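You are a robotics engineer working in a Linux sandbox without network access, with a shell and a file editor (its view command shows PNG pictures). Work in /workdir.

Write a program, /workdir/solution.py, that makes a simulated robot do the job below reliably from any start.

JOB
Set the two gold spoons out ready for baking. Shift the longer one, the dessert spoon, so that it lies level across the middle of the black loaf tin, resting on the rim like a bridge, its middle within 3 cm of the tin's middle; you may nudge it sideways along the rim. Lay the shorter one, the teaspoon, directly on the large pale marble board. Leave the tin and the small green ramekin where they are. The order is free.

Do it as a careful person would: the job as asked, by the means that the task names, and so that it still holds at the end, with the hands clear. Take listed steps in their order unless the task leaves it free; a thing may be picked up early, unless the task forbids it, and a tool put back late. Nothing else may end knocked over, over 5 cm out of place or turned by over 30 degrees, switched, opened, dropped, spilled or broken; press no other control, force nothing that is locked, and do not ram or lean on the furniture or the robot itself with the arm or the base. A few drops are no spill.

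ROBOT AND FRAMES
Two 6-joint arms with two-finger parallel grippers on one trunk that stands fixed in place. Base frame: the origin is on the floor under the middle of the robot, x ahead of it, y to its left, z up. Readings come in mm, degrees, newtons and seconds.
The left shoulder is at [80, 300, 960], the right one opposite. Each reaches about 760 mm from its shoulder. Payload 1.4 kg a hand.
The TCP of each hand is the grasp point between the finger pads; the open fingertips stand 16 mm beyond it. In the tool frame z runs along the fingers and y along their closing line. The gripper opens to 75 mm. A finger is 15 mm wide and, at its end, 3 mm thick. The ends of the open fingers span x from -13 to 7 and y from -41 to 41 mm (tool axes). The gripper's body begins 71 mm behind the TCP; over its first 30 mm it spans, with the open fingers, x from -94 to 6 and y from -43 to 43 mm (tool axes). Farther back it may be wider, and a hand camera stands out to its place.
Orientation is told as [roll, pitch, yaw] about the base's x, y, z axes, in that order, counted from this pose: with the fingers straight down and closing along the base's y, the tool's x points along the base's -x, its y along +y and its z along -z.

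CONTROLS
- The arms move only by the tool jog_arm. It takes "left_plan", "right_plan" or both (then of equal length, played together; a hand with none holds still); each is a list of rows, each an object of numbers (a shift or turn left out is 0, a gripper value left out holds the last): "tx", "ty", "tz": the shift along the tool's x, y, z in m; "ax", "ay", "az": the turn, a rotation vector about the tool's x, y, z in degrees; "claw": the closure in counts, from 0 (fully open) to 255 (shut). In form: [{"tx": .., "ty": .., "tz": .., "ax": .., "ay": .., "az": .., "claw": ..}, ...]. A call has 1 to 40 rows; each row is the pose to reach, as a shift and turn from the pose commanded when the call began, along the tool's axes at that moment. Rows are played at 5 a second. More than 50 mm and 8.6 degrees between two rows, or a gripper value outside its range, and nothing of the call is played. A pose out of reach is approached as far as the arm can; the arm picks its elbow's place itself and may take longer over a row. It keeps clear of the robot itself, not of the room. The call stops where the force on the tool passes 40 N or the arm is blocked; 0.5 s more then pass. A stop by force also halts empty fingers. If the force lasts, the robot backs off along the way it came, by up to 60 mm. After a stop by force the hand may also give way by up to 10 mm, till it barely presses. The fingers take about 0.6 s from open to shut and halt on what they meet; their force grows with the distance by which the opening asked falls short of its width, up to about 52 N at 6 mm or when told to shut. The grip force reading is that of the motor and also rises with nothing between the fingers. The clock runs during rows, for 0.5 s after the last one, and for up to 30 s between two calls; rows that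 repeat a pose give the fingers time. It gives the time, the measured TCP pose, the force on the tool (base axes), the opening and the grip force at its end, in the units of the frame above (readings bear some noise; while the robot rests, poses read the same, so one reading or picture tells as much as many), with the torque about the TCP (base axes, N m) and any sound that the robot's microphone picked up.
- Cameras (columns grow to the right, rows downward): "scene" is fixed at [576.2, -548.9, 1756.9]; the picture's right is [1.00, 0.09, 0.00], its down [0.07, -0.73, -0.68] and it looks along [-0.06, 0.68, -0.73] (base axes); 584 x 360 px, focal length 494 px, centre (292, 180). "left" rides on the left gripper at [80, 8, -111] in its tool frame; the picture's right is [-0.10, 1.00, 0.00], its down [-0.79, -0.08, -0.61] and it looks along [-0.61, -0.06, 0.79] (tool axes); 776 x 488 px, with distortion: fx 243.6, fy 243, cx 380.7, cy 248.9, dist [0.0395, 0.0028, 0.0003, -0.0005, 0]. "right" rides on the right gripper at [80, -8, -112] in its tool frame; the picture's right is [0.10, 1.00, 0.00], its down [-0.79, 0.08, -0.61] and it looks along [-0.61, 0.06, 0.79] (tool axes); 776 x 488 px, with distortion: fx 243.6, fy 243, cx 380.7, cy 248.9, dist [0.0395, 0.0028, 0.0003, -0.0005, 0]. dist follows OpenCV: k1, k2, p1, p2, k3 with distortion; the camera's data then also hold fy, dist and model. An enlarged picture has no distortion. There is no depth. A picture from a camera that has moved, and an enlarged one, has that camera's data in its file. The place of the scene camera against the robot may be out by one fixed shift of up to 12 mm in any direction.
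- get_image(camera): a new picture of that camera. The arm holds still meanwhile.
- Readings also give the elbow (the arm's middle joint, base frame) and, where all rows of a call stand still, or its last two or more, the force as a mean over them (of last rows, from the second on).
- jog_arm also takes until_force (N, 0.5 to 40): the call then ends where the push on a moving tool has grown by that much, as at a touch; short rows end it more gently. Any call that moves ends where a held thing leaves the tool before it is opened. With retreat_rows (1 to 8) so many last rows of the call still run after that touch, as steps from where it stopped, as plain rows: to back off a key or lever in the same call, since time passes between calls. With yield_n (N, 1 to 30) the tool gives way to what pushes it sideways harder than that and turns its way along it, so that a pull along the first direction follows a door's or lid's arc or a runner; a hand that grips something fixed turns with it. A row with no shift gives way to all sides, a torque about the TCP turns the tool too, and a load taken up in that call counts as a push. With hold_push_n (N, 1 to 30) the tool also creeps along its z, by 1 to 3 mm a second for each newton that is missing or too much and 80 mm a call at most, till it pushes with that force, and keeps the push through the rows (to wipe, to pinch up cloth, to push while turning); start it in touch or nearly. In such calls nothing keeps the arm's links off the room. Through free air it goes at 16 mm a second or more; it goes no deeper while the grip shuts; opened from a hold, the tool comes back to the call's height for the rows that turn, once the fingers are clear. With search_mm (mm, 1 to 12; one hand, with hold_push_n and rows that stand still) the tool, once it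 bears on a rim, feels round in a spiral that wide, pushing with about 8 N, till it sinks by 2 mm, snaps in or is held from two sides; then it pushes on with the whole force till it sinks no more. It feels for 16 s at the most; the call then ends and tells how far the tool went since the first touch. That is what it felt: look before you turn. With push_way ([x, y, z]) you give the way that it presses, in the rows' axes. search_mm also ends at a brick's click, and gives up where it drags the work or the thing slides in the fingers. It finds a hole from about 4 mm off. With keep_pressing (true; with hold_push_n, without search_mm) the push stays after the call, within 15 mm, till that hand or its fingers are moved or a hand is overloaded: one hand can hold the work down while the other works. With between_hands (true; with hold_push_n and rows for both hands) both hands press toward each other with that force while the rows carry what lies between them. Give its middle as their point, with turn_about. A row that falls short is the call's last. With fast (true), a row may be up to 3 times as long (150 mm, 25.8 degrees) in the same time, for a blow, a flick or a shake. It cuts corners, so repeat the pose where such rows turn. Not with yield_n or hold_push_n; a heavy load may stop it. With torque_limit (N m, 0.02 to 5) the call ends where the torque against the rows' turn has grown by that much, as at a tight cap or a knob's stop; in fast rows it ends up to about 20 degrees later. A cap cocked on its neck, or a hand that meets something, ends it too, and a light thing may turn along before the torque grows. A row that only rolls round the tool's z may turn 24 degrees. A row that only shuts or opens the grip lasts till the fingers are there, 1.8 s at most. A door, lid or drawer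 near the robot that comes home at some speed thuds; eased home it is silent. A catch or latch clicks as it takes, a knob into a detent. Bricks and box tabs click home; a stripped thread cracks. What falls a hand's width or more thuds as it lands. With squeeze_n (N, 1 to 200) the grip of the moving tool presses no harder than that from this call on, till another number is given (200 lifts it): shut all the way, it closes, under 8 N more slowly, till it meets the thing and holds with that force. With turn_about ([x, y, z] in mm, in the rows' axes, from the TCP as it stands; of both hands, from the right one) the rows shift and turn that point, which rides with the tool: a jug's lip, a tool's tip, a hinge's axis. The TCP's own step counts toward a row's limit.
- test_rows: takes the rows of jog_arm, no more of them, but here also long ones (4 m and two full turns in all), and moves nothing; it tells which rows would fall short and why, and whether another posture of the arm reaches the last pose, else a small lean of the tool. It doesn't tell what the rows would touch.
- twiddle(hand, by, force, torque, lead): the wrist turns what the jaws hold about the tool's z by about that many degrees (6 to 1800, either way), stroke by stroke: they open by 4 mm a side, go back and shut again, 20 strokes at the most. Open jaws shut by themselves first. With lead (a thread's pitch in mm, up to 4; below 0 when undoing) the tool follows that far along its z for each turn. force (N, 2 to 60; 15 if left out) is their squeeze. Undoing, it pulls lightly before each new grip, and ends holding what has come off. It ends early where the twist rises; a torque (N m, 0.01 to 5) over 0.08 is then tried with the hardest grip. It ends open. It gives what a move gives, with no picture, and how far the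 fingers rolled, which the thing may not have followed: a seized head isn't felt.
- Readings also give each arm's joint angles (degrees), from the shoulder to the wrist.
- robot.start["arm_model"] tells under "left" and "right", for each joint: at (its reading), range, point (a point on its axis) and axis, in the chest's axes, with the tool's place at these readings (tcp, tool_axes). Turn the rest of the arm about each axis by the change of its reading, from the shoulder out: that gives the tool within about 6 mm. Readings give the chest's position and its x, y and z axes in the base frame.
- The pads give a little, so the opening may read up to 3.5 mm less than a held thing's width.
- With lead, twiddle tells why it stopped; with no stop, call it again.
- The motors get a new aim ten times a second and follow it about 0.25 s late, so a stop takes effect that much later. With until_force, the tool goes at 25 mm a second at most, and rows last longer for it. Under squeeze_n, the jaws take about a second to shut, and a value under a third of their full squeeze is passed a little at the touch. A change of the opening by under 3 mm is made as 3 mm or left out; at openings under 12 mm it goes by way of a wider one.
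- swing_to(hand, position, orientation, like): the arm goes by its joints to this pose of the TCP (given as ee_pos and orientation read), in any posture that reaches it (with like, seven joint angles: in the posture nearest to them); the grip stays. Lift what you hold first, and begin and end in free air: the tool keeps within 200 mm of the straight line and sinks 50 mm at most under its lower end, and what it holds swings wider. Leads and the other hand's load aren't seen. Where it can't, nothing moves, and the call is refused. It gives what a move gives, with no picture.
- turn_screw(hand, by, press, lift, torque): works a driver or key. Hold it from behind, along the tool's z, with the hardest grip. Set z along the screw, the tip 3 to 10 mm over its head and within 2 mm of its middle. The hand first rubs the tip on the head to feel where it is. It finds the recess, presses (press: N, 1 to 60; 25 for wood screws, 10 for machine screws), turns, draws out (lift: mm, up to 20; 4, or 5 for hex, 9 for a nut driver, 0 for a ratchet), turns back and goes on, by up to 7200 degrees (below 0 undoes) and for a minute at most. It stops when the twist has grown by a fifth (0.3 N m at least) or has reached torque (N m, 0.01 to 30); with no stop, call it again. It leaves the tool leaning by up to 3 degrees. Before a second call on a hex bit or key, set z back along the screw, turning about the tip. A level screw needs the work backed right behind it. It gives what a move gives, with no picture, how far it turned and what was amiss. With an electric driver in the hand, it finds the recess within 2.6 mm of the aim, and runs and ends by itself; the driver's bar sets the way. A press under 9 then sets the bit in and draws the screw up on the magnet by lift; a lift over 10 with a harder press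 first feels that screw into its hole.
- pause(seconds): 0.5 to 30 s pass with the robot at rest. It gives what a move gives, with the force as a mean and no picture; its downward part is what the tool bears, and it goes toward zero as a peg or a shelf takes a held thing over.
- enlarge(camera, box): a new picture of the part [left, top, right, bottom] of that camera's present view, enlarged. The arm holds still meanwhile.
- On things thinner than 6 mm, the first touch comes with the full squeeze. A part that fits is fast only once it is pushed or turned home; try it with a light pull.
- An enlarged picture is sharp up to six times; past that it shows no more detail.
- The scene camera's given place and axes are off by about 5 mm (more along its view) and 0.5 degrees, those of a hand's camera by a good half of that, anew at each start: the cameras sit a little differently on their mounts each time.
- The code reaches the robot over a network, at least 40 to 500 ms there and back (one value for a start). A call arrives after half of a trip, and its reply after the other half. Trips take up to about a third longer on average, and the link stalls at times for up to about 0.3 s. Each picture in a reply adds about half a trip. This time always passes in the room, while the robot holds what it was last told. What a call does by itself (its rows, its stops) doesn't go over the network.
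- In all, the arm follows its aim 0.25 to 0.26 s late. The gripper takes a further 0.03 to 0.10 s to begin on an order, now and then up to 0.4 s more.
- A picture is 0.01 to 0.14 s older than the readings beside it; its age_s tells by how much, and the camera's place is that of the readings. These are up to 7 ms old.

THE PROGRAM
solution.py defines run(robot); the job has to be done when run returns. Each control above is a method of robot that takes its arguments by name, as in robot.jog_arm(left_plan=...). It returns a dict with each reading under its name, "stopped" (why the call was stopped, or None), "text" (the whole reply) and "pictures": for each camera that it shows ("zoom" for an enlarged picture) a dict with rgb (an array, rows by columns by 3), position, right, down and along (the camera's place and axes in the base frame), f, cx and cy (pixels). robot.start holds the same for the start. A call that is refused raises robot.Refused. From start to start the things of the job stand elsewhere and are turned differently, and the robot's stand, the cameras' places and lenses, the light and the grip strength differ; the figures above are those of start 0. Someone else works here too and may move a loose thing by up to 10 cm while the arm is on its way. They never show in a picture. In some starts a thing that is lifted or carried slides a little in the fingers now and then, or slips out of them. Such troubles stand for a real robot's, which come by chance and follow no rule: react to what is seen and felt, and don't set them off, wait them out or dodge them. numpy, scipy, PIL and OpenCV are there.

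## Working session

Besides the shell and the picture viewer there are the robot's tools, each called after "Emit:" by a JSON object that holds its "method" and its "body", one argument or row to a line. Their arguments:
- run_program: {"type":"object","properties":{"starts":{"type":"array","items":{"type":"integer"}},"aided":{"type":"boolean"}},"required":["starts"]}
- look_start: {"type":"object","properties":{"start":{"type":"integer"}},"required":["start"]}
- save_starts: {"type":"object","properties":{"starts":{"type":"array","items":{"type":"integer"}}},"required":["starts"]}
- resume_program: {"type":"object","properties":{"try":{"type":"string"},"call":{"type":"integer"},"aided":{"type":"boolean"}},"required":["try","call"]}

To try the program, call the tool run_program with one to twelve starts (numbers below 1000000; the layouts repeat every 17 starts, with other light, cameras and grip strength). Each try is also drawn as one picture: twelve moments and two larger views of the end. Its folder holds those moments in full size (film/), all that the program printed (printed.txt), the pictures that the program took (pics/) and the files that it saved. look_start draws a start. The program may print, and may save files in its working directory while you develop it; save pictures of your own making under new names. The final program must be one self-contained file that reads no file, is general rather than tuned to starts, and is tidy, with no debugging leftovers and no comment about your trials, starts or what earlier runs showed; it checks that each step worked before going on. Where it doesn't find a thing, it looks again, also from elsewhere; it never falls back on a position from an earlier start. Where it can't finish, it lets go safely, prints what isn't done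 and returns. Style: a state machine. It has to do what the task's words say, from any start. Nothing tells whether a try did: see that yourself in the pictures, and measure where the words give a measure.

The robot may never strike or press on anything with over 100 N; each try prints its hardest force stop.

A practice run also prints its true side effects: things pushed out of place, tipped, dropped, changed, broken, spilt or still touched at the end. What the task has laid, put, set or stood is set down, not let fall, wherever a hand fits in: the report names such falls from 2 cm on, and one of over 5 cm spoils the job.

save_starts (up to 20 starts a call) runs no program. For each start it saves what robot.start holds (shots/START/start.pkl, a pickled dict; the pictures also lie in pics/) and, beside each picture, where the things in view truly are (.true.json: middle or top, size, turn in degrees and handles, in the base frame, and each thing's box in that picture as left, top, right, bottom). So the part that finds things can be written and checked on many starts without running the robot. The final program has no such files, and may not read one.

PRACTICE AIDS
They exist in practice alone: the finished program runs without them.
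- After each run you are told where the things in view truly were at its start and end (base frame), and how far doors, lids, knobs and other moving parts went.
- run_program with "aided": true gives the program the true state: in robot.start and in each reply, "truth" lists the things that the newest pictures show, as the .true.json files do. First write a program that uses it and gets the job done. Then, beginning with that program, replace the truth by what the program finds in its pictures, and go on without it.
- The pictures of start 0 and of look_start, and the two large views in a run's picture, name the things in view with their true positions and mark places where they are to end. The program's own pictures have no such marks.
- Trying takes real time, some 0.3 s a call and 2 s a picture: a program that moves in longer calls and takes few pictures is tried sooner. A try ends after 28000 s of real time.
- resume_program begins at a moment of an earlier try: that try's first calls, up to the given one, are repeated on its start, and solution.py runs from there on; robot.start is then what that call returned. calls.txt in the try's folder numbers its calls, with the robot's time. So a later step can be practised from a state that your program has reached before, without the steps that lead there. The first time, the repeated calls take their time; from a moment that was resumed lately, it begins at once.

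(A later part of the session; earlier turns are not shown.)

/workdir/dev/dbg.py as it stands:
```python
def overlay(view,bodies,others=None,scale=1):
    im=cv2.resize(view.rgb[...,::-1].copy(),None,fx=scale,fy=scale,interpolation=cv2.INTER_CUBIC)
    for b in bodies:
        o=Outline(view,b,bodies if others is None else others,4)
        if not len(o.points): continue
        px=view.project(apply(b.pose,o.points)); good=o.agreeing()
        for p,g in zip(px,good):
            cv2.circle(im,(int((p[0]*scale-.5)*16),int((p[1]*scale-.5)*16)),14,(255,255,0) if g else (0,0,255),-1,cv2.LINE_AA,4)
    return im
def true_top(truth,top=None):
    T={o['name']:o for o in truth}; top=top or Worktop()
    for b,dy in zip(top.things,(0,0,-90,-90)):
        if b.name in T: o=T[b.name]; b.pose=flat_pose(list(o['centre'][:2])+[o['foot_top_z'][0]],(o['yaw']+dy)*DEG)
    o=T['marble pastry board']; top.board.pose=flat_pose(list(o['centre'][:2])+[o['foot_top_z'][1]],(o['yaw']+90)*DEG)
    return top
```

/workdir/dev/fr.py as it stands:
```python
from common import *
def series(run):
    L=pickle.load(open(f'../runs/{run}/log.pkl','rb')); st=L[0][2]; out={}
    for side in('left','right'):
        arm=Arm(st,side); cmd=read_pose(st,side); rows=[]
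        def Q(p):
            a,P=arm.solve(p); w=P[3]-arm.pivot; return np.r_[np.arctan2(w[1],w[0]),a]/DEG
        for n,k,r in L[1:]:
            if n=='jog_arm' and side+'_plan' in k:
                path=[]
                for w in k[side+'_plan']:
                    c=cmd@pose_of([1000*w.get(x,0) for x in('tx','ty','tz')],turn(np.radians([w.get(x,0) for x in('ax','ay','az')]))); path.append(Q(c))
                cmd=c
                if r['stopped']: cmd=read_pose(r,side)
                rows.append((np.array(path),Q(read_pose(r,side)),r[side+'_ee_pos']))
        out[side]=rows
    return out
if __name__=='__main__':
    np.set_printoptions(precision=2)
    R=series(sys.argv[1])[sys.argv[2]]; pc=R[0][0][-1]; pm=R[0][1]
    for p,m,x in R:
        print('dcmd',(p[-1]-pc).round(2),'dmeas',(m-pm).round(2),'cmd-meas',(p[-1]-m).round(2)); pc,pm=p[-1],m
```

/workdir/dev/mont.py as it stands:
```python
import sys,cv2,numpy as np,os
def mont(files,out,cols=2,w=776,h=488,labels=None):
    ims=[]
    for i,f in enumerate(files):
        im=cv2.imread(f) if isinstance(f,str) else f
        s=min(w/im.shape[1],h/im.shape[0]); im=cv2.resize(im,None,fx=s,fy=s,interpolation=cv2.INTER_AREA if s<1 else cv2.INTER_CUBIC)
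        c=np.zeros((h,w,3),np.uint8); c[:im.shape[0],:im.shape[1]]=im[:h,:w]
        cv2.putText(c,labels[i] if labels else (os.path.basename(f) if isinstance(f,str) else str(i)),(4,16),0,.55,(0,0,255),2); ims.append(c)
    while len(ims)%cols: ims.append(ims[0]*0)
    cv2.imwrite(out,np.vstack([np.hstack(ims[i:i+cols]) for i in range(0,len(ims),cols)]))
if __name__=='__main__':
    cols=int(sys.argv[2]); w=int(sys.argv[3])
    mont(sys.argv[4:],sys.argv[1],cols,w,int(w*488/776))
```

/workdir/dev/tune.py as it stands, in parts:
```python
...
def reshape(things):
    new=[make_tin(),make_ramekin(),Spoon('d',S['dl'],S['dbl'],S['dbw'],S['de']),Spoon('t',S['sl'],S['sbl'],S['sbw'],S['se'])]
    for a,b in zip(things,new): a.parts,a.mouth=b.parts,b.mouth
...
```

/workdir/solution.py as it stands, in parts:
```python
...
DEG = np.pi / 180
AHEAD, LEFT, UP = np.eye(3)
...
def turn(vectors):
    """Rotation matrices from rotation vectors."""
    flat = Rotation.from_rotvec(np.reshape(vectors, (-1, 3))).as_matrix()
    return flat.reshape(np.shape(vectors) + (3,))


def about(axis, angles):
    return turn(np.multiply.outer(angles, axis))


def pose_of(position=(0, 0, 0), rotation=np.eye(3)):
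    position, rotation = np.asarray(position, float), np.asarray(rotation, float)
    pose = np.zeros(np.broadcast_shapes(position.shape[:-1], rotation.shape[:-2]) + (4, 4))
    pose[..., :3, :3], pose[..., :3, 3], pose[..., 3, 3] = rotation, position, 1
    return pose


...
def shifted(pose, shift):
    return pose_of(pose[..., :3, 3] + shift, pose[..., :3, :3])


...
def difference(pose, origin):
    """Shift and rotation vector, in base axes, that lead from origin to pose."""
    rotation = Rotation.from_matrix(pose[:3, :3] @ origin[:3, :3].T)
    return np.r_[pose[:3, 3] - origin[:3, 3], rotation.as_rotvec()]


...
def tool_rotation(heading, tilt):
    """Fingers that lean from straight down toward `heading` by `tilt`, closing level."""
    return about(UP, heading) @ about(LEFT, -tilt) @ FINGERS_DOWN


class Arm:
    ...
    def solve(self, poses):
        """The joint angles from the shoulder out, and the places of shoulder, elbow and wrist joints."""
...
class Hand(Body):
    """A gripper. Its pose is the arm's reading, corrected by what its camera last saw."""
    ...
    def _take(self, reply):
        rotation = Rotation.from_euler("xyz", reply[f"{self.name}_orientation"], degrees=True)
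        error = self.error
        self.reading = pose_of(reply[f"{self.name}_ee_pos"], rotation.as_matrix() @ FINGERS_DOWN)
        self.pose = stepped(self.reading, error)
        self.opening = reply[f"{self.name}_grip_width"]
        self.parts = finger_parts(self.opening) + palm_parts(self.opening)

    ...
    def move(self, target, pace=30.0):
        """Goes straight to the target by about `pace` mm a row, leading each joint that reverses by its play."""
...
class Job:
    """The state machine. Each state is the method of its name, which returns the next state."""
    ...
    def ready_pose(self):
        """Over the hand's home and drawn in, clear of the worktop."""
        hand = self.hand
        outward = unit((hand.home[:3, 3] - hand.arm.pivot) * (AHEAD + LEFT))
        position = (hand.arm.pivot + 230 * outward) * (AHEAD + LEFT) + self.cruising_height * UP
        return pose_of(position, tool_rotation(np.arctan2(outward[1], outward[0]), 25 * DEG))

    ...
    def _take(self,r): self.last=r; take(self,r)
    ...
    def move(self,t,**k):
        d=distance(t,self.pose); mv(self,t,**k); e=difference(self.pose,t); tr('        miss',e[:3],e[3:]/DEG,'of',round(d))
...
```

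```bash
cd /workdir/dev; cat common.py; ls ../runs; python3 fr.py 011_start28 left | head -90; grep -c jog ../runs/011_start28/trace.txt
```

```text
import pickle,json,sys,glob,os,time
D=os.path.dirname(os.path.abspath(__file__))
for f in sorted(glob.glob(D+'/p[0-9]_*.py'))+[D+'/dbg.py']: exec(compile(open(f).read(),f,'exec'))
from mont import mont
np.set_printoptions(precision=1,suppress=True,linewidth=200)
def read_pose(r,side): return pose_of(r[side+'_ee_pos'],Rotation.from_euler('xyz',r[side+'_orientation'],degrees=True).as_matrix()@FINGERS_DOWN)
def shot(s):
    return pickle.load(open(f'{D}/../shots/{s}/start.pkl','rb')),json.load(open(f'{D}/../shots/{s}/pics/000_scene.true.json'))['things']
002_start0
003_start0
004_start0
005_start1
005_start10
005_start11
005_start12
005_start15
005_start16
005_start2
005_start3
005_start4
005_start5
005_start8
005_start9
006_start1
007_start0
007_start10
007_start11
007_start12
007_start16
007_start2
007_start3
007_start8
011_start28
011_start33
dcmd [0. 0. 0. 0. 0. 0.] dmeas [0. 0. 0. 0. 0. 0.] cmd-meas [-0.03  0.   -0.    0.    0.    0.07]
dcmd [ -0.08 -45.76   5.61  14.62  -0.24  -0.09] dmeas [ -0.17 -45.23   5.73  14.5   -0.15  -0.26] cmd-meas [ 0.07 -0.53 -0.12  0.12 -0.09  0.24]
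dcmd [-38.7   56.06 -46.71 -36.24 -32.56 -28.74] dmeas [-38.38  55.03 -46.49 -36.13 -32.23 -28.7 ] cmd-meas [-0.25  0.5  -0.34  0.01 -0.41  0.2 ]
dcmd [0. 0. 0. 0. 0. 0.] dmeas [-0.02  0.08 -0.1   0.15  0.02 -0.05] cmd-meas [-0.23  0.42 -0.24 -0.14 -0.43  0.24]
dcmd [  2.9   11.67 -11.95  -2.24   8.94  -9.86] dmeas [  2.44  11.17 -11.63  -2.49   8.16  -9.51] cmd-meas [ 0.22  0.93 -0.57  0.11  0.35 -0.11]
dcmd [ 0.21 -1.79  3.19 -2.13  0.37 -0.19] dmeas [ 0.31 -0.31  2.8  -1.8   0.51 -0.12] cmd-meas [ 0.13 -0.55 -0.17 -0.22  0.21 -0.18]
dcmd [ 0.11 -0.54  2.32 -1.61  0.24 -0.26] dmeas [ 0.22 -0.59  2.45 -1.76  0.55 -0.13] cmd-meas [ 0.01 -0.51 -0.3  -0.07 -0.1  -0.31]
dcmd [ 0.28  1.69 -1.74  1.36 -0.29 -0.34] dmeas [ 0.26  1.17 -3.23  2.17 -0.1  -0.39] cmd-meas [ 0.03  0.02  1.19 -0.88 -0.29 -0.26]
dcmd [ 0.02 -1.26  1.88 -1.1  -0.21  0.06] dmeas [-0.   -0.27  2.23 -1.33 -0.02  0.08] cmd-meas [ 0.05 -0.97  0.84 -0.66 -0.48 -0.28]
dcmd [ 0.02 -0.56 -0.55  0.42 -0.19 -0.02] dmeas [ 0.02 -0.58  0.19  0.07  0.03 -0.03] cmd-meas [ 0.05 -0.95  0.1  -0.31 -0.7  -0.26]
dcmd [ 0.    0.35 -0.48  0.13 -0.21  0.01] dmeas [-0.04  0.18 -1.06  0.51 -0.8  -0.14] cmd-meas [ 0.09 -0.78  0.68 -0.7  -0.1  -0.12]
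dcmd [-0.18 -0.21  1.72 -1.7   0.04 -0.07] dmeas [-0.01 -0.45  2.25 -2.2   0.29  0.  ] cmd-meas [-0.08 -0.53  0.15 -0.19 -0.36 -0.19]
dcmd [-0.35  1.44  1.46 -1.44 -0.21 -0.15] dmeas [-0.23  0.2   1.17 -1.48 -0.34 -0.23] cmd-meas [-0.21  0.71  0.44 -0.15 -0.23 -0.12]
dcmd [-0.3   0.44  1.43 -1.51  0.17 -0.  ] dmeas [-0.21  0.34  1.82 -1.7  -0.04 -0.09] cmd-meas [-0.3   0.81  0.05  0.03 -0.02 -0.03]
dcmd [-0.09  0.09 -0.6   0.58  0.2   0.09] dmeas [-0.09  0.13 -0.05  0.1   0.15  0.09] cmd-meas [-0.3   0.77 -0.51  0.52  0.03 -0.02]
dcmd [-0.   -0.31 -0.37  0.5   0.05  0.01] dmeas [ 0.   -0.11  0.1   0.28 -0.01 -0.  ] cmd-meas [-0.3   0.57 -0.97  0.73  0.09 -0.01]
dcmd [-0.09  1.54 -2.82  1.88 -0.03 -0.61] dmeas [-0.05  1.28 -3.34  2.16  0.07 -0.6 ] cmd-meas [-0.34  0.83 -0.45  0.45 -0.   -0.02]
dcmd [-0.04 -0.28  0.6  -0.44 -0.1  -0.  ] dmeas [-0.03  0.07 -0.16  0.12 -0.11 -0.08] cmd-meas [-0.35  0.48  0.31 -0.11  0.    0.06]
dcmd [0. 0. 0. 0. 0. 0.] dmeas [ 0.04 -0.07  0.12 -0.11  0.2   0.15] cmd-meas [-0.39  0.55  0.18  0.01 -0.19 -0.09]
dcmd [ 1.16 -4.22  6.03 -3.    0.82  0.71] dmeas [ 0.55 -2.25  4.87 -1.98  0.54  0.27] cmd-meas [ 0.22 -1.41  1.34 -1.01  0.08  0.35]
dcmd [ 1.85 -3.83  6.13 -3.44  1.2   1.12] dmeas [ 1.91 -4.7   7.93 -4.87  1.51  1.38] cmd-meas [ 0.16 -0.54 -0.46  0.42 -0.23  0.09]
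dcmd [ 1.18 -2.55  3.53 -1.34  0.56  0.48] dmeas [ 1.16 -2.28  2.76 -0.97  0.34  0.32] cmd-meas [ 0.18 -0.81  0.31  0.05 -0.01  0.25]
dcmd [ 1.32 -2.28  4.1  -1.91  1.17  0.91] dmeas [ 1.25 -2.21  3.46 -1.67  1.07  0.48] cmd-meas [ 0.25 -0.89  0.94 -0.19  0.09  0.69]
dcmd [ 1.42 -2.06  4.17 -1.87  1.08  1.21] dmeas [ 1.48 -2.47  4.29 -2.82  0.92  1.45] cmd-meas [ 0.18 -0.47  0.82  0.76  0.25  0.44]
dcmd [ 1.31 -1.89  3.17 -1.07  1.16  0.56] dmeas [ 1.37 -1.17  3.02 -0.14  1.3   1.  ] cmd-meas [ 0.12 -1.19  0.97 -0.17  0.11 -0.  ]
dcmd [0. 0. 0. 0. 0. 0.] dmeas [ 0.08 -0.09  0.17  0.04  0.19  0.11] cmd-meas [ 0.05 -1.1   0.8  -0.22 -0.08 -0.12]
dcmd [0. 0. 0. 0. 0. 0.] dmeas [-0.12  0.08 -0.07  0.11  0.04 -0.04] cmd-meas [ 0.16 -1.18  0.87 -0.33 -0.12 -0.07]
dcmd [ 0.34 -0.53 -2.14  2.45  0.28  0.2 ] dmeas [ 0.34 -0.78 -0.46  1.7   0.18  0.06] cmd-meas [ 0.16 -0.93 -0.81  0.42 -0.02  0.07]
dcmd [ 0.33 -0.39 -2.85  2.4   0.38  0.34] dmeas [ 0.36 -0.38 -3.49  2.65  0.2   0.32] cmd-meas [ 0.13 -0.94 -0.18  0.18  0.16  0.08]
dcmd [-0.03  1.32  0.65 -0.43  0.17  0.02] dmeas [-0.07  0.03  0.16 -0.12 -0.14 -0.06] cmd-meas [ 0.17  0.34  0.31 -0.13  0.47  0.17]
dcmd [ 0.04  0.19  0.52 -0.14  0.31  0.08] dmeas [ 0.11 -0.05  0.81 -0.31  0.66  0.1 ] cmd-meas [0.11 0.58 0.02 0.04 0.11 0.15]
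dcmd [-0.    0.08 -1.79  1.68 -0.   -0.  ] dmeas [ 0.02  0.05 -0.66  0.98  0.03  0.02] cmd-meas [ 0.08  0.6  -1.11  0.73  0.08  0.13]
dcmd [-0.29 -8.71 -1.85  8.93 -0.25 -0.18] dmeas [-0.07 -7.77 -1.67  8.87 -0.04 -0.04] cmd-meas [-0.13 -0.33 -1.28  0.8  -0.13 -0.01]
dcmd [-0.22  1.32  0.27  0.03 -0.22 -0.14] dmeas [-0.18  0.02 -0.01  0.11 -0.15 -0.02] cmd-meas [-0.17  0.97 -1.    0.73 -0.19 -0.12]
dcmd [ 26.85 -44.65  32.51  41.66  16.36  33.9 ] dmeas [ 26.45 -43.47  31.48  41.7   16.07  33.49] cmd-meas [ 0.23 -0.22  0.03  0.69  0.09  0.29]
dcmd [  1.16  46.11  -4.91 -15.13   0.96   1.16] dmeas [  1.21  45.2   -4.41 -14.3    1.     1.29] cmd-meas [ 0.18  0.7  -0.47 -0.14  0.05  0.15]
dcmd [0. 0. 0. 0. 0. 0.] dmeas [ 0.03  0.01 -0.05 -0.05  0.    0.03] cmd-meas [ 0.15  0.69 -0.42 -0.09  0.05  0.12]
dcmd [  0.09 -46.39   5.49  14.13  -0.07  -0.17] dmeas [  0.18 -45.3    5.29  13.61   0.     0.13] cmd-meas [ 0.07 -0.4  -0.21  0.43 -0.02 -0.17]
dcmd [-33.56  52.91 -47.77 -22.43 -29.23 -42.36] dmeas [-33.45  52.09 -47.63 -22.12 -29.1  -42.36] cmd-meas [-0.04  0.43 -0.36  0.12 -0.15 -0.18]
dcmd [0. 0. 0. 0. 0. 0.] dmeas [-0.05 -0.01  0.02 -0.07  0.04 -0.  ] cmd-meas [ 0.01  0.44 -0.38  0.19 -0.2  -0.17]
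dcmd [ 0.51  9.53 -5.54 -7.73  1.96 -4.6 ] dmeas [ 0.26  9.78 -6.51 -6.95  1.56 -4.57] cmd-meas [ 0.26  0.19  0.59 -0.59  0.2  -0.2 ]
dcmd [ 0.23 -2.25  5.48 -4.03  0.39 -0.07] dmeas [ 0.18 -1.18  5.79 -4.14  0.18 -0.29] cmd-meas [ 0.31 -0.88  0.28 -0.48  0.41  0.02]
dcmd [ 0.06 -0.27 -0.58  0.4   0.22  0.23] dmeas [ 0.04 -0.1  -0.72  0.27  0.21 -0.09] cmd-meas [ 0.32 -1.05  0.42 -0.36  0.43  0.34]
dcmd [ 1.   -0.38  0.44 -0.25  1.51  0.53] dmeas [ 1.09 -0.44  0.33 -0.07  1.47  0.58] cmd-meas [ 0.23 -0.99  0.53 -0.53  0.46  0.29]
dcmd [-0.33  1.56  1.99 -2.14 -0.21 -0.21] dmeas [-0.2   0.01  2.54 -2.57  0.26 -0.09] cmd-meas [ 0.1   0.57 -0.02 -0.09 -0.01  0.16]
dcmd [-0.43  0.56  1.86 -2.07 -0.63 -0.35] dmeas [-0.14  0.41  1.87 -2.   -0.5  -0.05] cmd-meas [-0.19  0.71 -0.04 -0.17 -0.14 -0.14]
dcmd [-0.29  0.15 -0.6   0.44 -0.13 -0.3 ] dmeas [-0.26  0.63 -0.88  0.54 -0.19 -0.27] cmd-meas [-0.21  0.23  0.24 -0.26 -0.08 -0.17]
dcmd [-0.03 -1.29  0.59 -0.44  0.05 -0.03] dmeas [-0.1  -0.1   0.01 -0.14 -0.16 -0.16] cmd-meas [-0.14 -0.97  0.82 -0.56  0.13 -0.04]
dcmd [-0.23 -0.5   0.49  0.2   0.43  0.28] dmeas [-0.06 -0.19  0.38 -0.05  0.23 -0.01] cmd-meas [-0.3  -1.27  0.93 -0.31  0.32  0.24]
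dcmd [-0.16 -0.31  0.11  0.27  0.2   0.29] dmeas [-0.07 -0.24 -0.    0.06  0.5   0.13] cmd-meas [-0.4  -1.34  1.04 -0.09  0.02  0.4 ]
dcmd [0. 0. 0. 0. 0. 0.] dmeas [-0.15 -0.04  0.03  0.4  -0.09 -0.06] cmd-meas [-0.25 -1.3   1.01 -0.5   0.11  0.46]
dcmd [ 2.65 -3.89  7.21 -6.44  5.89  6.03] dmeas [ 2.   -4.37  7.97 -6.93  5.82  6.41] cmd-meas [ 0.4  -0.82  0.24 -0.    0.18  0.08]
dcmd [ 3.41 -2.81  5.16 -4.06  6.22  5.29] dmeas [ 3.49 -2.69  4.65 -3.59  6.3   5.15] cmd-meas [ 0.32 -0.94  0.76 -0.47  0.1   0.22]
dcmd [-0.1   1.33  0.05 -0.06 -0.12  0.16] dmeas [ 0.01  0.15  0.1  -0.18  0.06 -0.06] cmd-meas [ 0.21  0.25  0.71 -0.36 -0.07  0.45]
dcmd [0. 0. 0. 0. 0. 0.] dmeas [-0.    0.04 -0.   -0.08  0.02  0.18] cmd-meas [ 0.21  0.21  0.71 -0.28 -0.1   0.27]
dcmd [0. 0. 0. 0. 0. 0.] dmeas [-0.01 -0.06  0.2  -0.31 -0.05 -0.04] cmd-meas [ 0.22  0.26  0.51  0.03 -0.05  0.31]
dcmd [ 0.34 -1.59 -2.52  2.5   0.27  0.22] dmeas [ 0.4  -0.15 -2.36  2.98  0.23  0.4 ] cmd-meas [ 0.17 -1.18  0.35 -0.46 -0.    0.14]
dcmd [ 0.31 -0.52 -1.91  1.69  0.34  0.05] dmeas [ 0.24 -0.67 -1.74  1.5   0.13  0.05] cmd-meas [ 0.24 -1.03  0.19 -0.26  0.2   0.13]
dcmd [ 0.07  1.35  0.52 -0.41  0.19 -0.  ] dmeas [ 0.06 -0.03  0.77 -0.72  0.1  -0.08] cmd-meas [ 0.24  0.35 -0.06  0.05  0.29  0.2 ]
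dcmd [ 0.    0.19 -1.91  1.48  0.   -0.  ] dmeas [-0.02  0.1  -1.49  1.39 -0.01 -0.01] cmd-meas [ 0.26  0.44 -0.49  0.14  0.3   0.21]
dcmd [-0.13 -8.06 -1.37  8.14 -0.1  -0.09] dmeas [ 0.1  -6.8  -1.61  8.06  0.07  0.06] cmd-meas [ 0.03 -0.81 -0.24  0.22  0.13  0.06]
dcmd [-0.27  0.04  0.61  0.09 -0.21 -0.16] dmeas [-0.19 -0.2   0.53  0.23 -0.02  0.03] cmd-meas [-0.05 -0.57 -0.16  0.08 -0.05 -0.13]
dcmd [ 26.85 -45.8   37.84  35.4   13.18  34.84] dmeas [ 26.67 -45.77  37.22  35.08  13.    34.45] cmd-meas [ 0.13 -0.6   0.47  0.4   0.13  0.26]
dcmd [ -0.11  46.3   -5.39 -14.99  -0.09   0.39] dmeas [ -0.03  44.92  -4.11 -14.8    0.13   0.44] cmd-meas [ 0.04  0.78 -0.82  0.22 -0.1   0.21]
dcmd [0. 0. 0. 0. 0. 0.] dmeas [-0.07  0.06 -0.11  0.05 -0.    0.03] cmd-meas [ 0.12  0.72 -0.71  0.17 -0.1   0.18]
dcmd [  0.08 -46.05   4.8   14.64  -0.28  -0.1 ] dmeas [ -0.05 -44.92   4.38  14.54  -0.34  -0.06] cmd-meas [ 0.25 -0.4  -0.29  0.27 -0.04  0.14]
dcmd [ -7.74  28.71 -13.72 -38.06  -9.31  -7.95] dmeas [ -7.09  28.14 -13.72 -37.12  -8.9   -7.64] cmd-meas [-0.4   0.17 -0.29 -0.67 -0.45 -0.18]
dcmd [ 0.  0.  0. -0.  0.  0.] dmeas [ 0.   -0.06  0.09 -0.14  0.07  0.09] cmd-meas [-0.41  0.23 -0.38 -0.53 -0.51 -0.27]
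dcmd [  1.59  13.08  -3.32 -11.32   5.99  -4.8 ] dmeas [  1.13  12.65  -3.02 -11.3    5.38  -4.53] cmd-meas [ 0.05  0.66 -0.68 -0.55  0.1  -0.54]
dcmd [ 0.35  0.14  3.14 -2.8   0.53 -0.35] dmeas [ 0.38  0.47  1.66 -2.59  0.62 -0.52] cmd-meas [ 0.02  0.33  0.8  -0.76  0.   -0.37]
dcmd [-0.01 -1.29  1.02 -0.21 -0.09  0.18] dmeas [ 0.02 -0.12  1.19 -0.54  0.06  0.07] cmd-meas [-0.01 -0.84  0.63 -0.43 -0.14 -0.26]
dcmd [-0.03 -0.3  -0.6   0.44 -0.14  0.11] dmeas [-0.01 -0.17 -0.03  0.09 -0.01 -0.05] cmd-meas [-0.03 -0.98  0.07 -0.08 -0.27 -0.11]
dcmd [-0.03 -0.46  1.2  -0.93 -0.52 -0.25] dmeas [-0.02 -0.68  0.96 -0.63 -0.51 -0.17] cmd-meas [-0.04 -0.77  0.31 -0.38 -0.29 -0.19]
dcmd [-0.18  1.53  2.2  -2.42 -0.14 -0.16] dmeas [-0.14  0.27  1.73 -2.3  -0.15 -0.07] cmd-meas [-0.08  0.49  0.78 -0.5  -0.28 -0.27]
dcmd [-0.23  0.6   1.98 -2.28 -0.13 -0.24] dmeas [-0.17  0.46  2.72 -2.77 -0.14 -0.22] cmd-meas [-0.14  0.63  0.05 -0.01 -0.27 -0.3 ]
dcmd [-0.05  0.11 -0.71  0.48  0.01 -0.02] dmeas [-0.07  0.09 -0.01  0.05 -0.13 -0.07] cmd-meas [-0.12  0.66 -0.65  0.43 -0.13 -0.25]
dcmd [ 0.02  0.03 -0.7   0.44  0.14  0.05] dmeas [ 0.13  0.3  -0.99  0.57  0.1   0.04] cmd-meas [-0.23  0.39 -0.37  0.3  -0.09 -0.24]
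dcmd [-0.41  0.48 -0.49  0.12 -0.39  0.2 ] dmeas [-0.42  0.54 -0.66  0.21 -0.4  -0.02] cmd-meas [-0.22  0.33 -0.2   0.21 -0.08 -0.02]
dcmd [ 0.01 -1.28  0.58 -0.4   0.01  0.22] dmeas [ 0.01 -0.12  0.04 -0.04  0.08  0.04] cmd-meas [-0.23 -0.83  0.33 -0.16 -0.16  0.17]
dcmd [0. 0. 0. 0. 0. 0.] dmeas [-0.06  0.03 -0.03  0.06 -0.11  0.15] cmd-meas [-0.17 -0.86  0.36 -0.22 -0.05  0.01]
dcmd [-0.   -0.34 -2.87  3.05 -0.   -0.  ] dmeas [ 0.    0.02 -2.38  2.77  0.05  0.02] cmd-meas [-0.17 -1.22 -0.13  0.06 -0.1  -0.01]
dcmd [-0.   -0.56 -2.44  2.65 -0.05 -0.02] dmeas [-0.04 -0.61 -2.48  2.98 -0.03 -0.06] cmd-meas [-0.14 -1.16 -0.08 -0.28 -0.12  0.03]
dcmd [ 1.92  6.2  -6.46  1.64  1.59  1.16] dmeas [ 1.51  4.62 -6.07  1.07  1.07  0.85] cmd-meas [ 0.27  0.42 -0.48  0.28  0.4   0.34]
dcmd [ 2.08  5.65 -7.48  1.92  1.86  1.4 ] dmeas [ 0.07  0.28 -0.68  0.36  0.33  0.11] cmd-meas [ 2.28  5.79 -7.27  1.85  1.94  1.63]
dcmd [-2.28 -5.79  7.27 -1.85 -1.94 -1.63] dmeas [ 0.03 -0.    0.01 -0.    0.02  0.02] cmd-meas [-0.03  0.   -0.01  0.   -0.02 -0.02]
dcmd [ 0.17  0.26 -2.83  2.71  0.13  0.11] dmeas [ 0.05 -0.02 -1.99  2.22 -0.02 -0.02] cmd-meas [ 0.09  0.28 -0.84  0.49  0.13  0.11]
dcmd [ 0.28  0.61 -3.3   2.84  0.28  0.23] dmeas [ 0.22  0.11 -3.26  2.4   0.12  0.06] cmd-meas [ 0.15  0.78 -0.88  0.93  0.29  0.27]
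dcmd [0. 0. 0. 0. 0. 0.] dmeas [ 0.    0.   -0.03  0.02  0.    0.  ] cmd-meas [ 0.15  0.78 -0.85  0.91  0.29  0.27]
dcmd [-0.03 -7.29 -4.19 10.17 -0.02 -0.03] dmeas [ 0.02 -5.61 -4.54 10.41  0.13  0.34] cmd-meas [ 0.1  -0.91 -0.5   0.67  0.14 -0.09]
dcmd [-0.08 -0.65  0.8  -0.44 -0.18 -0.38] dmeas [-0.07 -0.76  0.27  0.03 -0.21 -0.32] cmd-meas [ 0.09 -0.8   0.03  0.2   0.17 -0.15]
92
```

```bash
cd /workdir; cat runs/011_start28/trace.txt | cut -c1-200 | head -130
```

```text
STATE survey call 0
 SEARCH 0 scene {'loa': [0.76], 'ram': [0.77], 'mar': [0.48], 'des': [0.91], 'tea': [0.6, 0.62, 0.8]}
  FOUND loaf tin 599.8 56.9 917.6 94.5 -0.0
  FOUND ramekin 594.0 255.3 917.6 -0.0 0.0
  FOUND marble board 679.5 140.1 917.6 97.0 0.0
  FOUND dessert spoon 606.2 -26.7 987.6 3.6 0.0
  FOUND teaspoon 593.8 256.3 959.6 4.6 0.0
  cpu 5.7
STATE choose call 7
  plan dessert spoon left cost 3.5 tilt 59 roll -6 along 2 goal [602.   57.1 987.6] 4 margin -14
STATE approach call 7
   jog 9.5 l 3 pos [397.5 301.1 885.3] w 20.6 F [0.5 0.  0.8]   
   jog 11.8 l 8 pos [ 289.8  300.  1073.9] w 20.6 F [ 1.6  1.8 -0.2]   
        miss [-0.2 -0.6  1.3] [-0.2 -0.2  0. ] of 216
   jog 15.3 l 14 pos [ 557.4   -1.9 1069.5] w 20.6 F [ 6.5 -5.1  3.7]   
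        miss [ 0.9 -0.2 -3.1] [ 0.1  0.  -0.1] of 403
 REG 1 err [ -3.4  15.9 -11.3] [ 1.6 -0.  -1.4] 0.92 0.93/230 0.00/0 0.97/67 1.00/8 [0. 0.]
  plan dessert spoon left cost 5.1 tilt 56 roll -18 along 2 goal [602.   57.1 987.6] 4 margin -14
STATE straddle call 11
   jog 17.3 l 1 pos [ 553.8   13.8 1057.7] w 20.6 F [ 1.8 -0.4  2.2]   
        miss [-0.2 -0.2 -0.5] [ 0.   0.1 -0. ] of 0
   jog 19.2 l 4 pos [ 596.4  -20.9 1030.7] w 20.6 F [ 5.5 -4.8  3.2]   
        miss [-1.1 -2.1  5.1] [ 0.2 -0.9 -0. ] of 63
   jog 20.4 l 2 pos [ 597.4  -19.3 1018.9] w 20.6 F [-0.3 -0.7  0.8]   
        miss [ 0.5  0.6 -3.3] [ 0.2  0.3 -0. ] of 9
   jog 21.2 l 1 pos [ 597.7  -18.5 1012.4] w 20.6 F [ 9.5 -7.8  4.1]   
        miss [ 0.2  0.3 -1.2] [-0.   0.1 -0.2] of 5
 LOOK 2 err [ -5.2  12.1 -12.4] [ 1.7  0.1 -1.7] grip off [-2.2  3.7 18.3] [ 0.1 -0.  -0.7] 0.89/215 0.00/0 0.54/72 0.00/0 shows 0.31 spoon [606.5 -26.9 987.9] 3.8
   jog 22.6 l 1 pos [ 598.7  -20.7 1016. ] w 20.6 F [-5.6  2.6 -2. ]   
        miss [ 0.8 -1.6  2.1] [-0.1  0.1 -0.2] of 5
   jog 23.5 l 1 pos [ 598.   -20.1 1006.6] w 20.6 F [12.  -8.8  3.5]   
        miss [ 0.1 -1.  -7.3] [ 0.3  0.6 -0.2] of 3
   jog 24.4 l 1 pos [ 597.1  -19.3 1011.2] w 20.6 F [12.3 -8.1  3.4]   
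        miss [-0.8 -0.2 -2.7] [ 0.1  0.3 -0.2] of 7
   jog 25.2 l 1 pos [ 598.5  -18.1 1015.9] w 20.6 F [-4.   2.  -2.8]   
        miss [0.6 1.  2. ] [ 0.1 -0.3  0.5] of 3
   jog 26.3 l 2 pos [ 599.2  -19.7 1010.8] w 20.6 F [ 6.  -5.   2.5]   
        miss [0.8 1.  2.5] [-0.3 -0.3 -0.1] of 8
   jog 27.4 l 2 pos [ 599.9  -22.3 1004.8] w 20.6 F [-0.3  0.1  1.2]   
        miss [1.6 1.  4.2] [-0.4 -0.6  0.3] of 11
   jog 28.8 l 3 pos [599.6 -24.9 992.9] w 20.6 F [ 2.7 -1.4  1.8]   
        miss [ 1.4  1.  -0.1] [-0.2 -0.3  0.3] of 12
   jog 29.6 l 1 pos [598.8 -26.1 991.5] w 20.6 F [-5.6  5.4 -2.1]   
        miss [ 0.6 -0.2 -1.5] [-0.  -0.1  0. ] of 2
   jog 30.5 l 1 pos [597.9 -25.4 991.1] w 20.6 F [-3.   2.4 -2.4]   
        miss [-0.3  0.5 -1.9] [0.1 0.1 0.1] of 2
 LOOK 3 err [ -5.9  13.8 -11.9] [ 1.8 -0.4 -1.9] grip off [-0.9  2.4 -1.4] [ 0.3 -0.4 -0.3] 0.97/134 0.00/0 0.59/59 0.00/0 shows 0.34 spoon [606.6 -27.1 987.9] 3.9
   jog 31.9 l 1 pos [598.8 -26.2 996. ] w 20.6 F [-7.9  6.2 -2.5]   
        miss [ 0.5 -0.1  3.1] [-0.2 -0.2 -0. ] of 3
   jog 32.8 l 1 pos [598.8 -26.3 996.1] w 20.6 F [-6.3  5.3 -2.1]   
        miss [ 0.5 -0.2  3.2] [-0.2 -0.2  0.1] of 3
STATE nudge call 28
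   jog 34.1 l 3 pos [598.8 -26.3 996.2] w 12.4 F [-0.3 -0.4  0.7]   
   jog 35.4 l 3 pos [595.4 -18.1 990.2] w 12.4 F [ 6.9 -5.2  1.2]   
        miss [-2.6 -5.9 -5.4] [ 0.3  0.7 -0.1] of 14
   jog 36.9 l 4 pos [596.3   2.3 995.1] w 12.4 F [10.1 -7.2  3. ]   
        miss [-0.8  0.5  0.1] [-0.2 -0.3 -0.3] of 21
   jog 38.2 l 3 pos [ 596.6   16.1 1001.1] w 12.4 F [ 6.8 -4.8  1.8]   
        miss [0.3 0.2 6.7] [-0.4 -0.7  0.2] of 14
   jog 39.5 l 3 pos [ 596.1   28.8 1002.7] w 12.4 F [ 6.3 -4.5  1.8]   
        miss [ 0.7 -1.1  8.9] [-0.8 -0.7  0.2] of 16
   jog 41.4 l 3 pos [ 596.7   44.5 1003.9] w 12.3 F [ 6.5 -4.   3.1]   
        miss [ 2.1  0.5 10.7] [-0.6 -1.5  0. ] of 18
   jog 42.7 l 3 pos [593.2  59.1 992.8] w 12.3 F [ 3.9 -2.9  2.7]   
        miss [-0.5  1.   0.1] [ 0.5  0.2 -0.3] of 18
   jog 44.2 l 3 pos [592.7  59.7 992.2] w 0.0 F [ 4.6 -4.   0.9]   
STATE let_go call 36
   jog 46.6 l 3 pos [592.1  58.5 991.6] w 19.9 F [-0.1 -0.6  0.4]   
   jog 47.7 l 2 pos [589.7  63.2 997.5] w 19.9 F [ 0.6 -0.4 -2.5]   
        miss [-2.1  1.4 -4.6] [0.2 0.4 0.2] of 11
   jog 49.0 l 3 pos [ 592.6   65.4 1019.1] w 19.9 F [-1.4  0.  -1.9]   
        miss [1.  0.3 6.5] [-0.2 -0.6  0.2] of 15
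   jog 49.8 l 1 pos [ 592.4   65.1 1018. ] w 19.9 F [ 1.  -1.2  1.7]   
        miss [0.8 0.  5.4] [-0.2 -0.6  0.2] of 7
   jog 50.7 l 1 pos [ 591.    65.  1013.2] w 19.9 F [ 1.5 -1.5  2.4]   
        miss [-0.6 -0.1  0.6] [-0.2  0.  -0.2] of 5
STATE withdraw call 41
   jog 51.7 l 1 pos [ 590.2   65.6 1014.6] w 19.9 F [-8.9  4.9 -3.7]   
        miss [-0.8  0.6 -4.6] [ 0.2  0.3 -0. ] of 6
   jog 53.2 l 4 pos [ 558.8   81.  1074.7] w 19.9 F [-0.9  0.  -1.8]   
        miss [0.4 1.6 2.1] [-0.1 -0.2 -0. ] of 68
   jog 54.1 l 1 pos [ 558.    79.9 1074.3] w 19.9 F [0.3 1.2 1.1]   
        miss [-0.4  0.5  1.7] [-0.  -0.1 -0.1] of 3
   jog 57.4 l 13 pos [ 290.8  297.5 1076.5] w 19.9 F [ 3.1 -2.5  4.2]   
        miss [ 0.8 -3.1  3.9] [ 0.3 -0.9  0.1] of 361
   jog 59.7 l 8 pos [392.2 300.9 883.2] w 19.9 F [-6.2 -0.1 -1.2]   
        miss [-5.3 -0.1 -2.1] [ 0.1  0.8 -0.1] of 219
STATE survey call 46
 SEARCH 4 scene {'loa': [0.75], 'ram': [0.75], 'mar': [0.48], 'des': [0.88], 'tea': [0.6, 0.63, 0.79]}
  FOUND loaf tin 599.8 56.7 917.8 94.5 -0.0
  FOUND ramekin 594.0 254.9 917.8 -0.0 0.0
  FOUND marble board 679.5 139.7 917.8 97.0 0.0
  FOUND dessert spoon 599.2 30.9 987.8 15.2 -0.0
  FOUND teaspoon 593.8 255.9 959.8 4.7 0.0
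  cpu 5.9
STATE choose call 53
  plan dessert spoon left cost 2.3 tilt 50 roll -12 along -4 goal [602.1  56.8 987.8] 4 margin -14
STATE approach call 53
   jog 69.3 l 3 pos [392.7 301.1 883.3] w 19.9 F [-2.9 -0.5 -0.7]   
   jog 71.6 l 8 pos [ 291.7  301.4 1073.4] w 19.9 F [ 0.1 -1.   0.2]   
        miss [1.7 0.8 0.6] [ 0.  -0.9 -0.2] of 216
   jog 74.7 l 12 pos [ 543.4   51.2 1069.8] w 19.9 F [-6.9  5.6 -3.9]   
        miss [-0.5  0.9 -3. ] [0.4 0.5 0.1] of 356
 REG 5 err [-3.2 17.  -9.1] [ 0.7  0.4 -1.9] 0.82 0.89/246 0.81/37 0.84/73 0.77/43 [0. 0.]
  plan dessert spoon left cost 3.6 tilt 50 roll -18 along -4 goal [602.1  56.8 987.8] 4 margin -14
STATE straddle call 57
   jog 76.7 l 1 pos [ 540.1   67.6 1060.8] w 19.9 F [-5.   3.9 -3.6]   
        miss [-0.1 -0.6  0.1] [-0.1 -0.  -0.1] of 0
   jog 78.2 l 4 pos [ 584.1   34.3 1028.6] w 19.9 F [ 4.8 -4.2  3.9]   
        miss [ 0.1 -1.5  1.8] [ 0.2 -0.2  0. ] of 64
   jog 79.5 l 3 pos [ 584.1   35.7 1011.3] w 19.9 F [10.1 -7.   3.9]   
        miss [ 0.1 -0.1 -3.5] [0.2 0.2 0.2] of 14
   jog 80.4 l 1 pos [ 584.7   35.1 1016.5] w 19.9 F [10.7 -7.8  3.8]   
        miss [ 0.7 -0.7  1.7] [-0.3 -0.1  0.2] of 3
 LOOK 6 err [ -5.7  11.3 -11. ] [ 1.5  0.4 -1.5] grip off [-3.7  1.5 20.5] [ 0.3 -0.6  0.4] 0.92/300 0.00/4 0.79/76 0.75/4 shows 1.00 spoon [599.5  30.6 988.1] 15.4
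   jog 81.8 l 1 pos [ 585.    36.4 1016. ] w 19.9 F [ 7.8 -5.8  3. ]   
        miss [0.6 0.9 1. ] [-0.  -0.1  0.1] of 6
   jog 82.9 l 2 pos [ 585.6   32.6 1004.9] w 19.9 F [ 2.1 -1.2  2.5]   
        miss [ 0.1 -0.1 -0.1] [-0.2  0.  -0.3] of 12
   jog 84.0 l 2 pos [587.1  31.6 993.2] w 19.9 F [-5.5  4.8 -1.2]   
        miss [ 1.   2.7 -0.9] [0.1 0.  0. ] of 11
   jog 84.9 l 1 pos [587.   28.9 991.8] w 19.9 F [-7.4  4.2 -3.1]   
        miss [ 0.9 -0.  -2.3] [0.2 0.2 0.1] of 3
   jog 85.8 l 1 pos [587.   28.1 993.2] w 19.9 F [ 1.1 -1.6 -0.2]   
        miss [ 0.9 -0.8 -0.9] [ 0.  -0.1  0.2] of 2
 LOOK 7 err [ -3.4  14.2 -11.3] [ 1.5  0.3 -0.9] grip off [ 3.6  1.2 -1.2] [-0.  -0.2  0.7] 0.92/250 0.00/3 0.36/70 0.50/8 shows 0.38 spoon [599.5  30.6 988.1] 15.5
   jog 87.1 l 1 pos [587.9  30.3 992.2] w 19.9 F [ 4.9 -2.2  0.5]   
        miss [ 1.7  1.4 -2. ] [-0.   0.   0.5] of 4
   jog 88.0 l 1 pos [586.7  28.6 994.2] w 19.9 F [ 6.6 -4.2  2.4]   
        miss [ 0.5 -0.3  0. ] [-0.3  0.1 -0. ] of 3
```

```bash
cd /workdir/dev; cat > exp1.py <<'EOF'

import pickle
np.set_printoptions(precision=2,suppress=True,linewidth=200)
def run(robot):
    job=Job(robot); h=job.hand=job.hands[0]
    Hand.PLAY=np.zeros(3)
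    st={'cmd':h.reading}
    play=h._play; log=[]
    def _play(rows,**o):
        w=rows[-1]; st['cmd']=st['cmd']@pose_of([1000*w.get(x,0) for x in('tx','ty','tz')],turn(np.radians([w.get(x,0) for x in('ax','ay','az')])))
        r=robot.jog_arm(left_plan=rows,**o); h._take(r); st['r']=r
    h._play=_play
    def Q(p):
        a,P=h.arm.solve(p); w=P[3]-h.arm.pivot; return np.r_[np.arctan2(w[1],w[0]),a]/DEG
    def goto(t,n,hold=0,ease=False):
        c=st['cmd']; d=difference(t,c); s=np.linspace(0,1,n+1)[1:]
        if ease: s=1-(1-s)**2
        rows=[]
        for k in list(s)+[1]*hold:
            sh,an=(d*k).reshape(2,3)@c[:3,:3]
            rows.append(dict(zip(("tx","ty","tz","ax","ay","az"),np.r_[sh/1000,an/DEG].tolist())))
        _play(rows); j=np.array(st['r']['left_joint angles'])[[0,1,3,4,5,6]]
        print('e',difference(h.reading,st['cmd'])[:3].round(1),'cmd-meas',(Q(st['cmd'])-Q(h.reading)),'ik-j',(Q(h.reading)-j)[1:4].round(1),'q',j[1:4])
    P=pose_of([603,-38,1075],about(AHEAD,-18*DEG)@tool_rotation(4*DEG,56*DEG))
    h.move(job.ready_pose()); h.move(P)
    for name,n,hold,ease in (('3 rows',3,0,False),('14 rows',14,0,False),('ease',8,0,True),('3 rows hold',3,4,False)):
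        print(name)
        for y in range(14,90,14): goto(shifted(P,y*LEFT),n,hold,ease)
        print('back'); goto(P,8)
    print('z steps')
    for z in list(range(-2,-13,-2))+list(range(-10,1,2)): goto(shifted(P,z*UP),2)
EOF
cat p[0-9]_*.py exp1.py > ../solution.py
```

```text
(no output)
```

Emit:
{"method": "run_program", "body": {
  "starts": [28]
}}

```text
start 28: the program ran to its end; ended at 85 s after 42 calls; force stops 0; side effects: none; picture: runs/012_start28/film.png
truly, at the start (base frame, mm): dessert spoon middle [607.0, -39.0, 999.0], turned 94.0 degrees; loaf tin middle [600.0, 45.0, 961.0], turned 94.0 degrees; teaspoon middle [595.0, 246.0, 972.0], turned 94.0 degrees; marble pastry board middle [684.0, 132.0, 918.0], turned 7.0 degrees; ramekin middle [595.0, 246.0, 947.0], turned 4.0 degrees
truly, at the end (base frame, mm): dessert spoon middle [607.0, -39.0, 999.0], turned 94.0 degrees; loaf tin middle [600.0, 45.0, 961.0], turned 94.0 degrees; teaspoon middle [595.0, 246.0, 972.0], turned 94.0 degrees; marble pastry board middle [684.0, 132.0, 918.0], turned 7.0 degrees; ramekin middle [595.0, 246.0, 947.0], turned 4.0 degrees; radio tuning knob middle [1004.0, 63.0, 1042.0], turned to 0.0 degrees (shut 0.0, open 240.0); radio volume knob middle [966.0, 177.0, 1042.0], turned to 0.0 degrees (shut 0.0, open 210.0); radio middle [990.0, 121.0, 972.0], turned -72.0 degrees
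truly, parts that move: radio tuning knob turns from 0 (shut) to 240 (open) degrees: 0 at the start, 0 to 0 on the way, 0 at the end; radio volume knob turns from 0 (shut) to 210 (open) degrees: 0 at the start, 0 to 0 on the way, 0 at the end
.99 -1.37 -0.92] ik-j [-0.1  0.  -0. ] q [34.7 54.  39.4]
e [-18.3  19.8  -8.2] cmd-meas [-1.24  5.21 -8.24  0.12 -1.3  -0.96] ik-j [-0.  0.  0.] q [32.6 57.1 38.1]
back
e [-18.6  23.5   2.7] cmd-meas [ -1.22   7.51 -10.96   2.28  -1.8   -1.01] ik-j [ 0.  -0.1  0.1] q [50.  24.9 52.8]
3 rows hold
e [-18.9  19.4 -11. ] cmd-meas [ -0.79  10.76 -20.19   6.45  -1.1   -0.56] ik-j [-0.1  0.1 -0. ] q [46.4 33.9 48.9]
e [-17.7  19.8 -10.5] cmd-meas [ -0.94  13.8  -26.4    9.63  -1.1   -0.65] ik-j [0.  0.  0.1] q [42.8 40.2 45.8]
e [-18.4  19.5 -10.8] cmd-meas [ -0.96   8.27 -15.08   3.9   -1.16  -0.73] ik-j [-0.2  0.3 -0.2] q [39.5 46.1 43. ]
e [-19.1  19.6  -9.7] cmd-meas [ -0.99   6.73 -11.58   1.81  -1.11  -0.72] ik-j [-0.  -0.   0.1] q [36.8 50.5 41.1]
e [-18.7  21.1  -9.4] cmd-meas [ -1.26   6.24 -10.47   1.41  -1.31  -0.98] ik-j [-0.1  0.2 -0.1] q [34.2 54.7 39. ]
e [-17.9  20.9  -9.5] cmd-meas [-1.35  5.29 -8.63  0.4  -1.31 -1.02] ik-j [-0.  -0.   0.1] q [32.5 57.5 37.7]
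back
e [-17.7  23.7   2.1] cmd-meas [-1.27  6.9  -9.91  1.78 -1.76 -1.02] ik-j [-0.1  0.   0. ] q [50.7 23.7 53.4]
z steps
e [-17.5  23.2  -8.1] cmd-meas [ -1.22   7.41 -12.75   2.87  -1.69  -1.04] ik-j [-0.2  0.3 -0.1] q [50.5 26.3 52.2]
e [-17.9  23.5 -13.1] cmd-meas [ -1.22   8.53 -15.87   4.27  -1.67  -1.05] ik-j [-0.2  0.4 -0.1] q [49.6 29.3 50.7]
e [-17.8  23.  -12.9] cmd-meas [ -1.18   9.16 -17.18   4.97  -1.64  -0.98] ik-j [-0.2  0.4 -0.1] q [49.1 30.6 49.8]
e [-18.2  22.8 -12.4] cmd-meas [ -1.13   9.78 -18.31   5.45  -1.6   -1.  ] ik-j [-0.1  0.1  0. ] q [48.6 32.  49. ]
e [-18.7  23.2 -12.1] cmd-meas [ -1.17  11.06 -20.82   6.78  -1.71  -1.  ] ik-j [-0.3  0.5 -0.2] q [47.7 34.1 47.7]
e [-18.8  22.8 -11.1] cmd-meas [ -1.12  11.38 -21.31   6.94  -1.68  -0.97] ik-j [-0.1  0.3 -0.1] q [47.4 34.8 47.2]
e [-18.8  22.8 -13. ] cmd-meas [ -1.12  11.17 -21.24   7.08  -1.68  -0.97] ik-j [-0.1  0.2 -0. ] q [47.4 34.8 47.2]
e [-18.3  22.6  -5. ] cmd-meas [ -1.14  11.06 -19.69   6.77  -1.72  -1.05] ik-j [-0.3  0.5 -0.3] q [47.5 33.  48. ]
e [-19.1  22.8  -0.6] cmd-meas [ -1.11  10.73 -18.16   5.96  -1.68  -0.97] ik-j [-0.2  0.3 -0.1] q [47.5 31.7 48.8]
e [-19.4  23.    0.9] cmd-meas [ -1.09  10.02 -16.38   5.01  -1.61  -0.99] ik-j [-0.1  0.1 -0.1] q [48.  30.1 49.9]
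e [-19.5  23.    0.6] cmd-meas [ -1.1    9.08 -14.47   3.97  -1.67  -0.93] ik-j [-0.2  0.2 -0.1] q [48.8 28.1 51.1]
e [-18.8  23.2   3.2] cmd-meas [ -1.13   7.41 -10.69   2.13  -1.6   -0.96] ik-j [ 0.2 -0.4  0.2] q [49.9 24.9 52.8]
```

```bash
cd /workdir/dev; sed -i 's/P=pose_of(\[603,-38,1075\]/P=pose_of([575,-10,1060]/' exp1.py; cat p[0-9]_*.py exp1.py > ../solution.py; head -30 ../runs/012_start28/printed.txt
```

```text
3 rows
e [-19.5  21.4 -10.3] cmd-meas [ -0.93  12.17 -22.79   7.97  -1.19  -0.73] ik-j [-0.3  0.6 -0.3] q [45.2 36.  47.7]
e [-19.2  20.7 -10.1] cmd-meas [ -0.96  14.63 -27.81  10.27  -1.2   -0.68] ik-j [-0.  0.  0.] q [42.  41.6 45.2]
e [-19.5  20.5 -10.1] cmd-meas [ -1.     8.74 -15.71   4.06  -1.18  -0.76] ik-j [-0.  0.  0.] q [38.9 47.  42.6]
e [-18.9  20.4  -9.1] cmd-meas [ -1.09   6.93 -11.86   2.04  -1.22  -0.87] ik-j [-0.1  0.2 -0.1] q [36.7 50.5 41.1]
e [-19.1  19.6  -8.1] cmd-meas [-1.08  6.01 -9.79  0.93 -1.17 -0.87] ik-j [-0.1  0.3 -0.1] q [34.5 53.9 39.5]
e [-18.1  20.9  -7.9] cmd-meas [-1.37  5.29 -8.29  0.12 -1.41 -1.05] ik-j [-0.   0.1  0. ] q [32.5 57.1 38.1]
back
e [-19.   23.9   2. ] cmd-meas [ -1.21   8.11 -12.25   2.9   -1.7   -0.98] ik-j [ 0.  -0.2  0.1] q [49.4 26.2 52.2]
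14 rows
e [-19.7  19.6 -11.4] cmd-meas [ -0.73  11.12 -20.92   6.73  -0.97  -0.5 ] ik-j [-0.1  0.3 -0.2] q [46.1 34.4 48.8]
e [-19.8  20.3 -10.2] cmd-meas [ -0.89  14.77 -28.07  10.37  -1.14  -0.63] ik-j [-0.2  0.4 -0.2] q [42.1 41.5 45.3]
e [-19.3  19.  -10.1] cmd-meas [ -0.85   8.3  -14.93   3.66  -1.07  -0.71] ik-j [-0.1  0.1  0. ] q [39.4 46.2 43. ]
e [-19.1  20.4  -9. ] cmd-meas [ -1.08   6.98 -11.91   2.05  -1.21  -0.86] ik-j [ 0.  -0.  -0.1] q [36.5 50.8 41. ]
e [-18.9  19.3  -8.5] cmd-meas [-1.08  5.86 -9.58  0.8  -1.22 -0.8 ] ik-j [-0.1  0.1  0. ] q [34.6 53.9 39.5]
e [-18.5  19.9  -8.8] cmd-meas [-1.23  5.28 -8.45  0.23 -1.29 -1.01] ik-j [-0.  -0.1  0.1] q [32.5 57.4 37.9]
back
e [-18.6  23.3   2. ] cmd-meas [ -1.17   7.47 -11.02   2.3   -1.68  -0.96] ik-j [ 0.1 -0.1  0.1] q [50.  24.9 52.8]
ease
e [-19.4  20.3 -11.9] cmd-meas [ -0.82  11.33 -21.42   7.05  -1.04  -0.56] ik-j [-0.2  0.3 -0.1] q [45.9 34.9 48.4]
e [-20.1  19.5 -11.3] cmd-meas [ -0.8   14.58 -27.88  10.21  -1.12  -0.6 ] ik-j [-0.1  0.1 -0. ] q [42.1 41.6 45.3]
e [-18.6  19.4  -9.8] cmd-meas [ -0.94   8.19 -14.7    3.59  -1.14  -0.72] ik-j [-0.1  0.1 -0.1] q [39.5 45.9 43.2]
e [-19.3  19.8 -10. ] cmd-meas [ -1.02   6.88 -11.91   2.01  -1.21  -0.81] ik-j [-0.1  0.1 -0. ] q [36.7 50.7 41. ]
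e [-18.1  19.5  -9.4] cmd-meas [-1.17  5.76 -9.64  0.99 -1.37 -0.92] ik-j [-0.1  0.  -0. ] q [34.7 54.  39.4]
e [-18.3  19.8  -8.2] cmd-meas [-1.24  5.21 -8.24  0.12 -1.3  -0.96] ik-j [-0.  0.  0.] q [32.6 57.1 38.1]
back
e [-18.6  23.5   2.7] cmd-meas [ -1.22   7.51 -10.96   2.28  -1.8   -1.01] ik-j [ 0.  -0.1  0.1] q [50.  24.9 52.8]
3 rows hold
e [-18.9  19.4 -11. ] cmd-meas [ -0.79  10.76 -20.19   6.45  -1.1   -0.56] ik-j [-0.1  0.1 -0. ] q [46.4 33.9 48.9]
e [-17.7  19.8 -10.5] cmd-meas [ -0.94  13.8  -26.4    9.63  -1.1   -0.65] ik-j [0.  0.  0.1] q [42.8 40.2 45.8]
```

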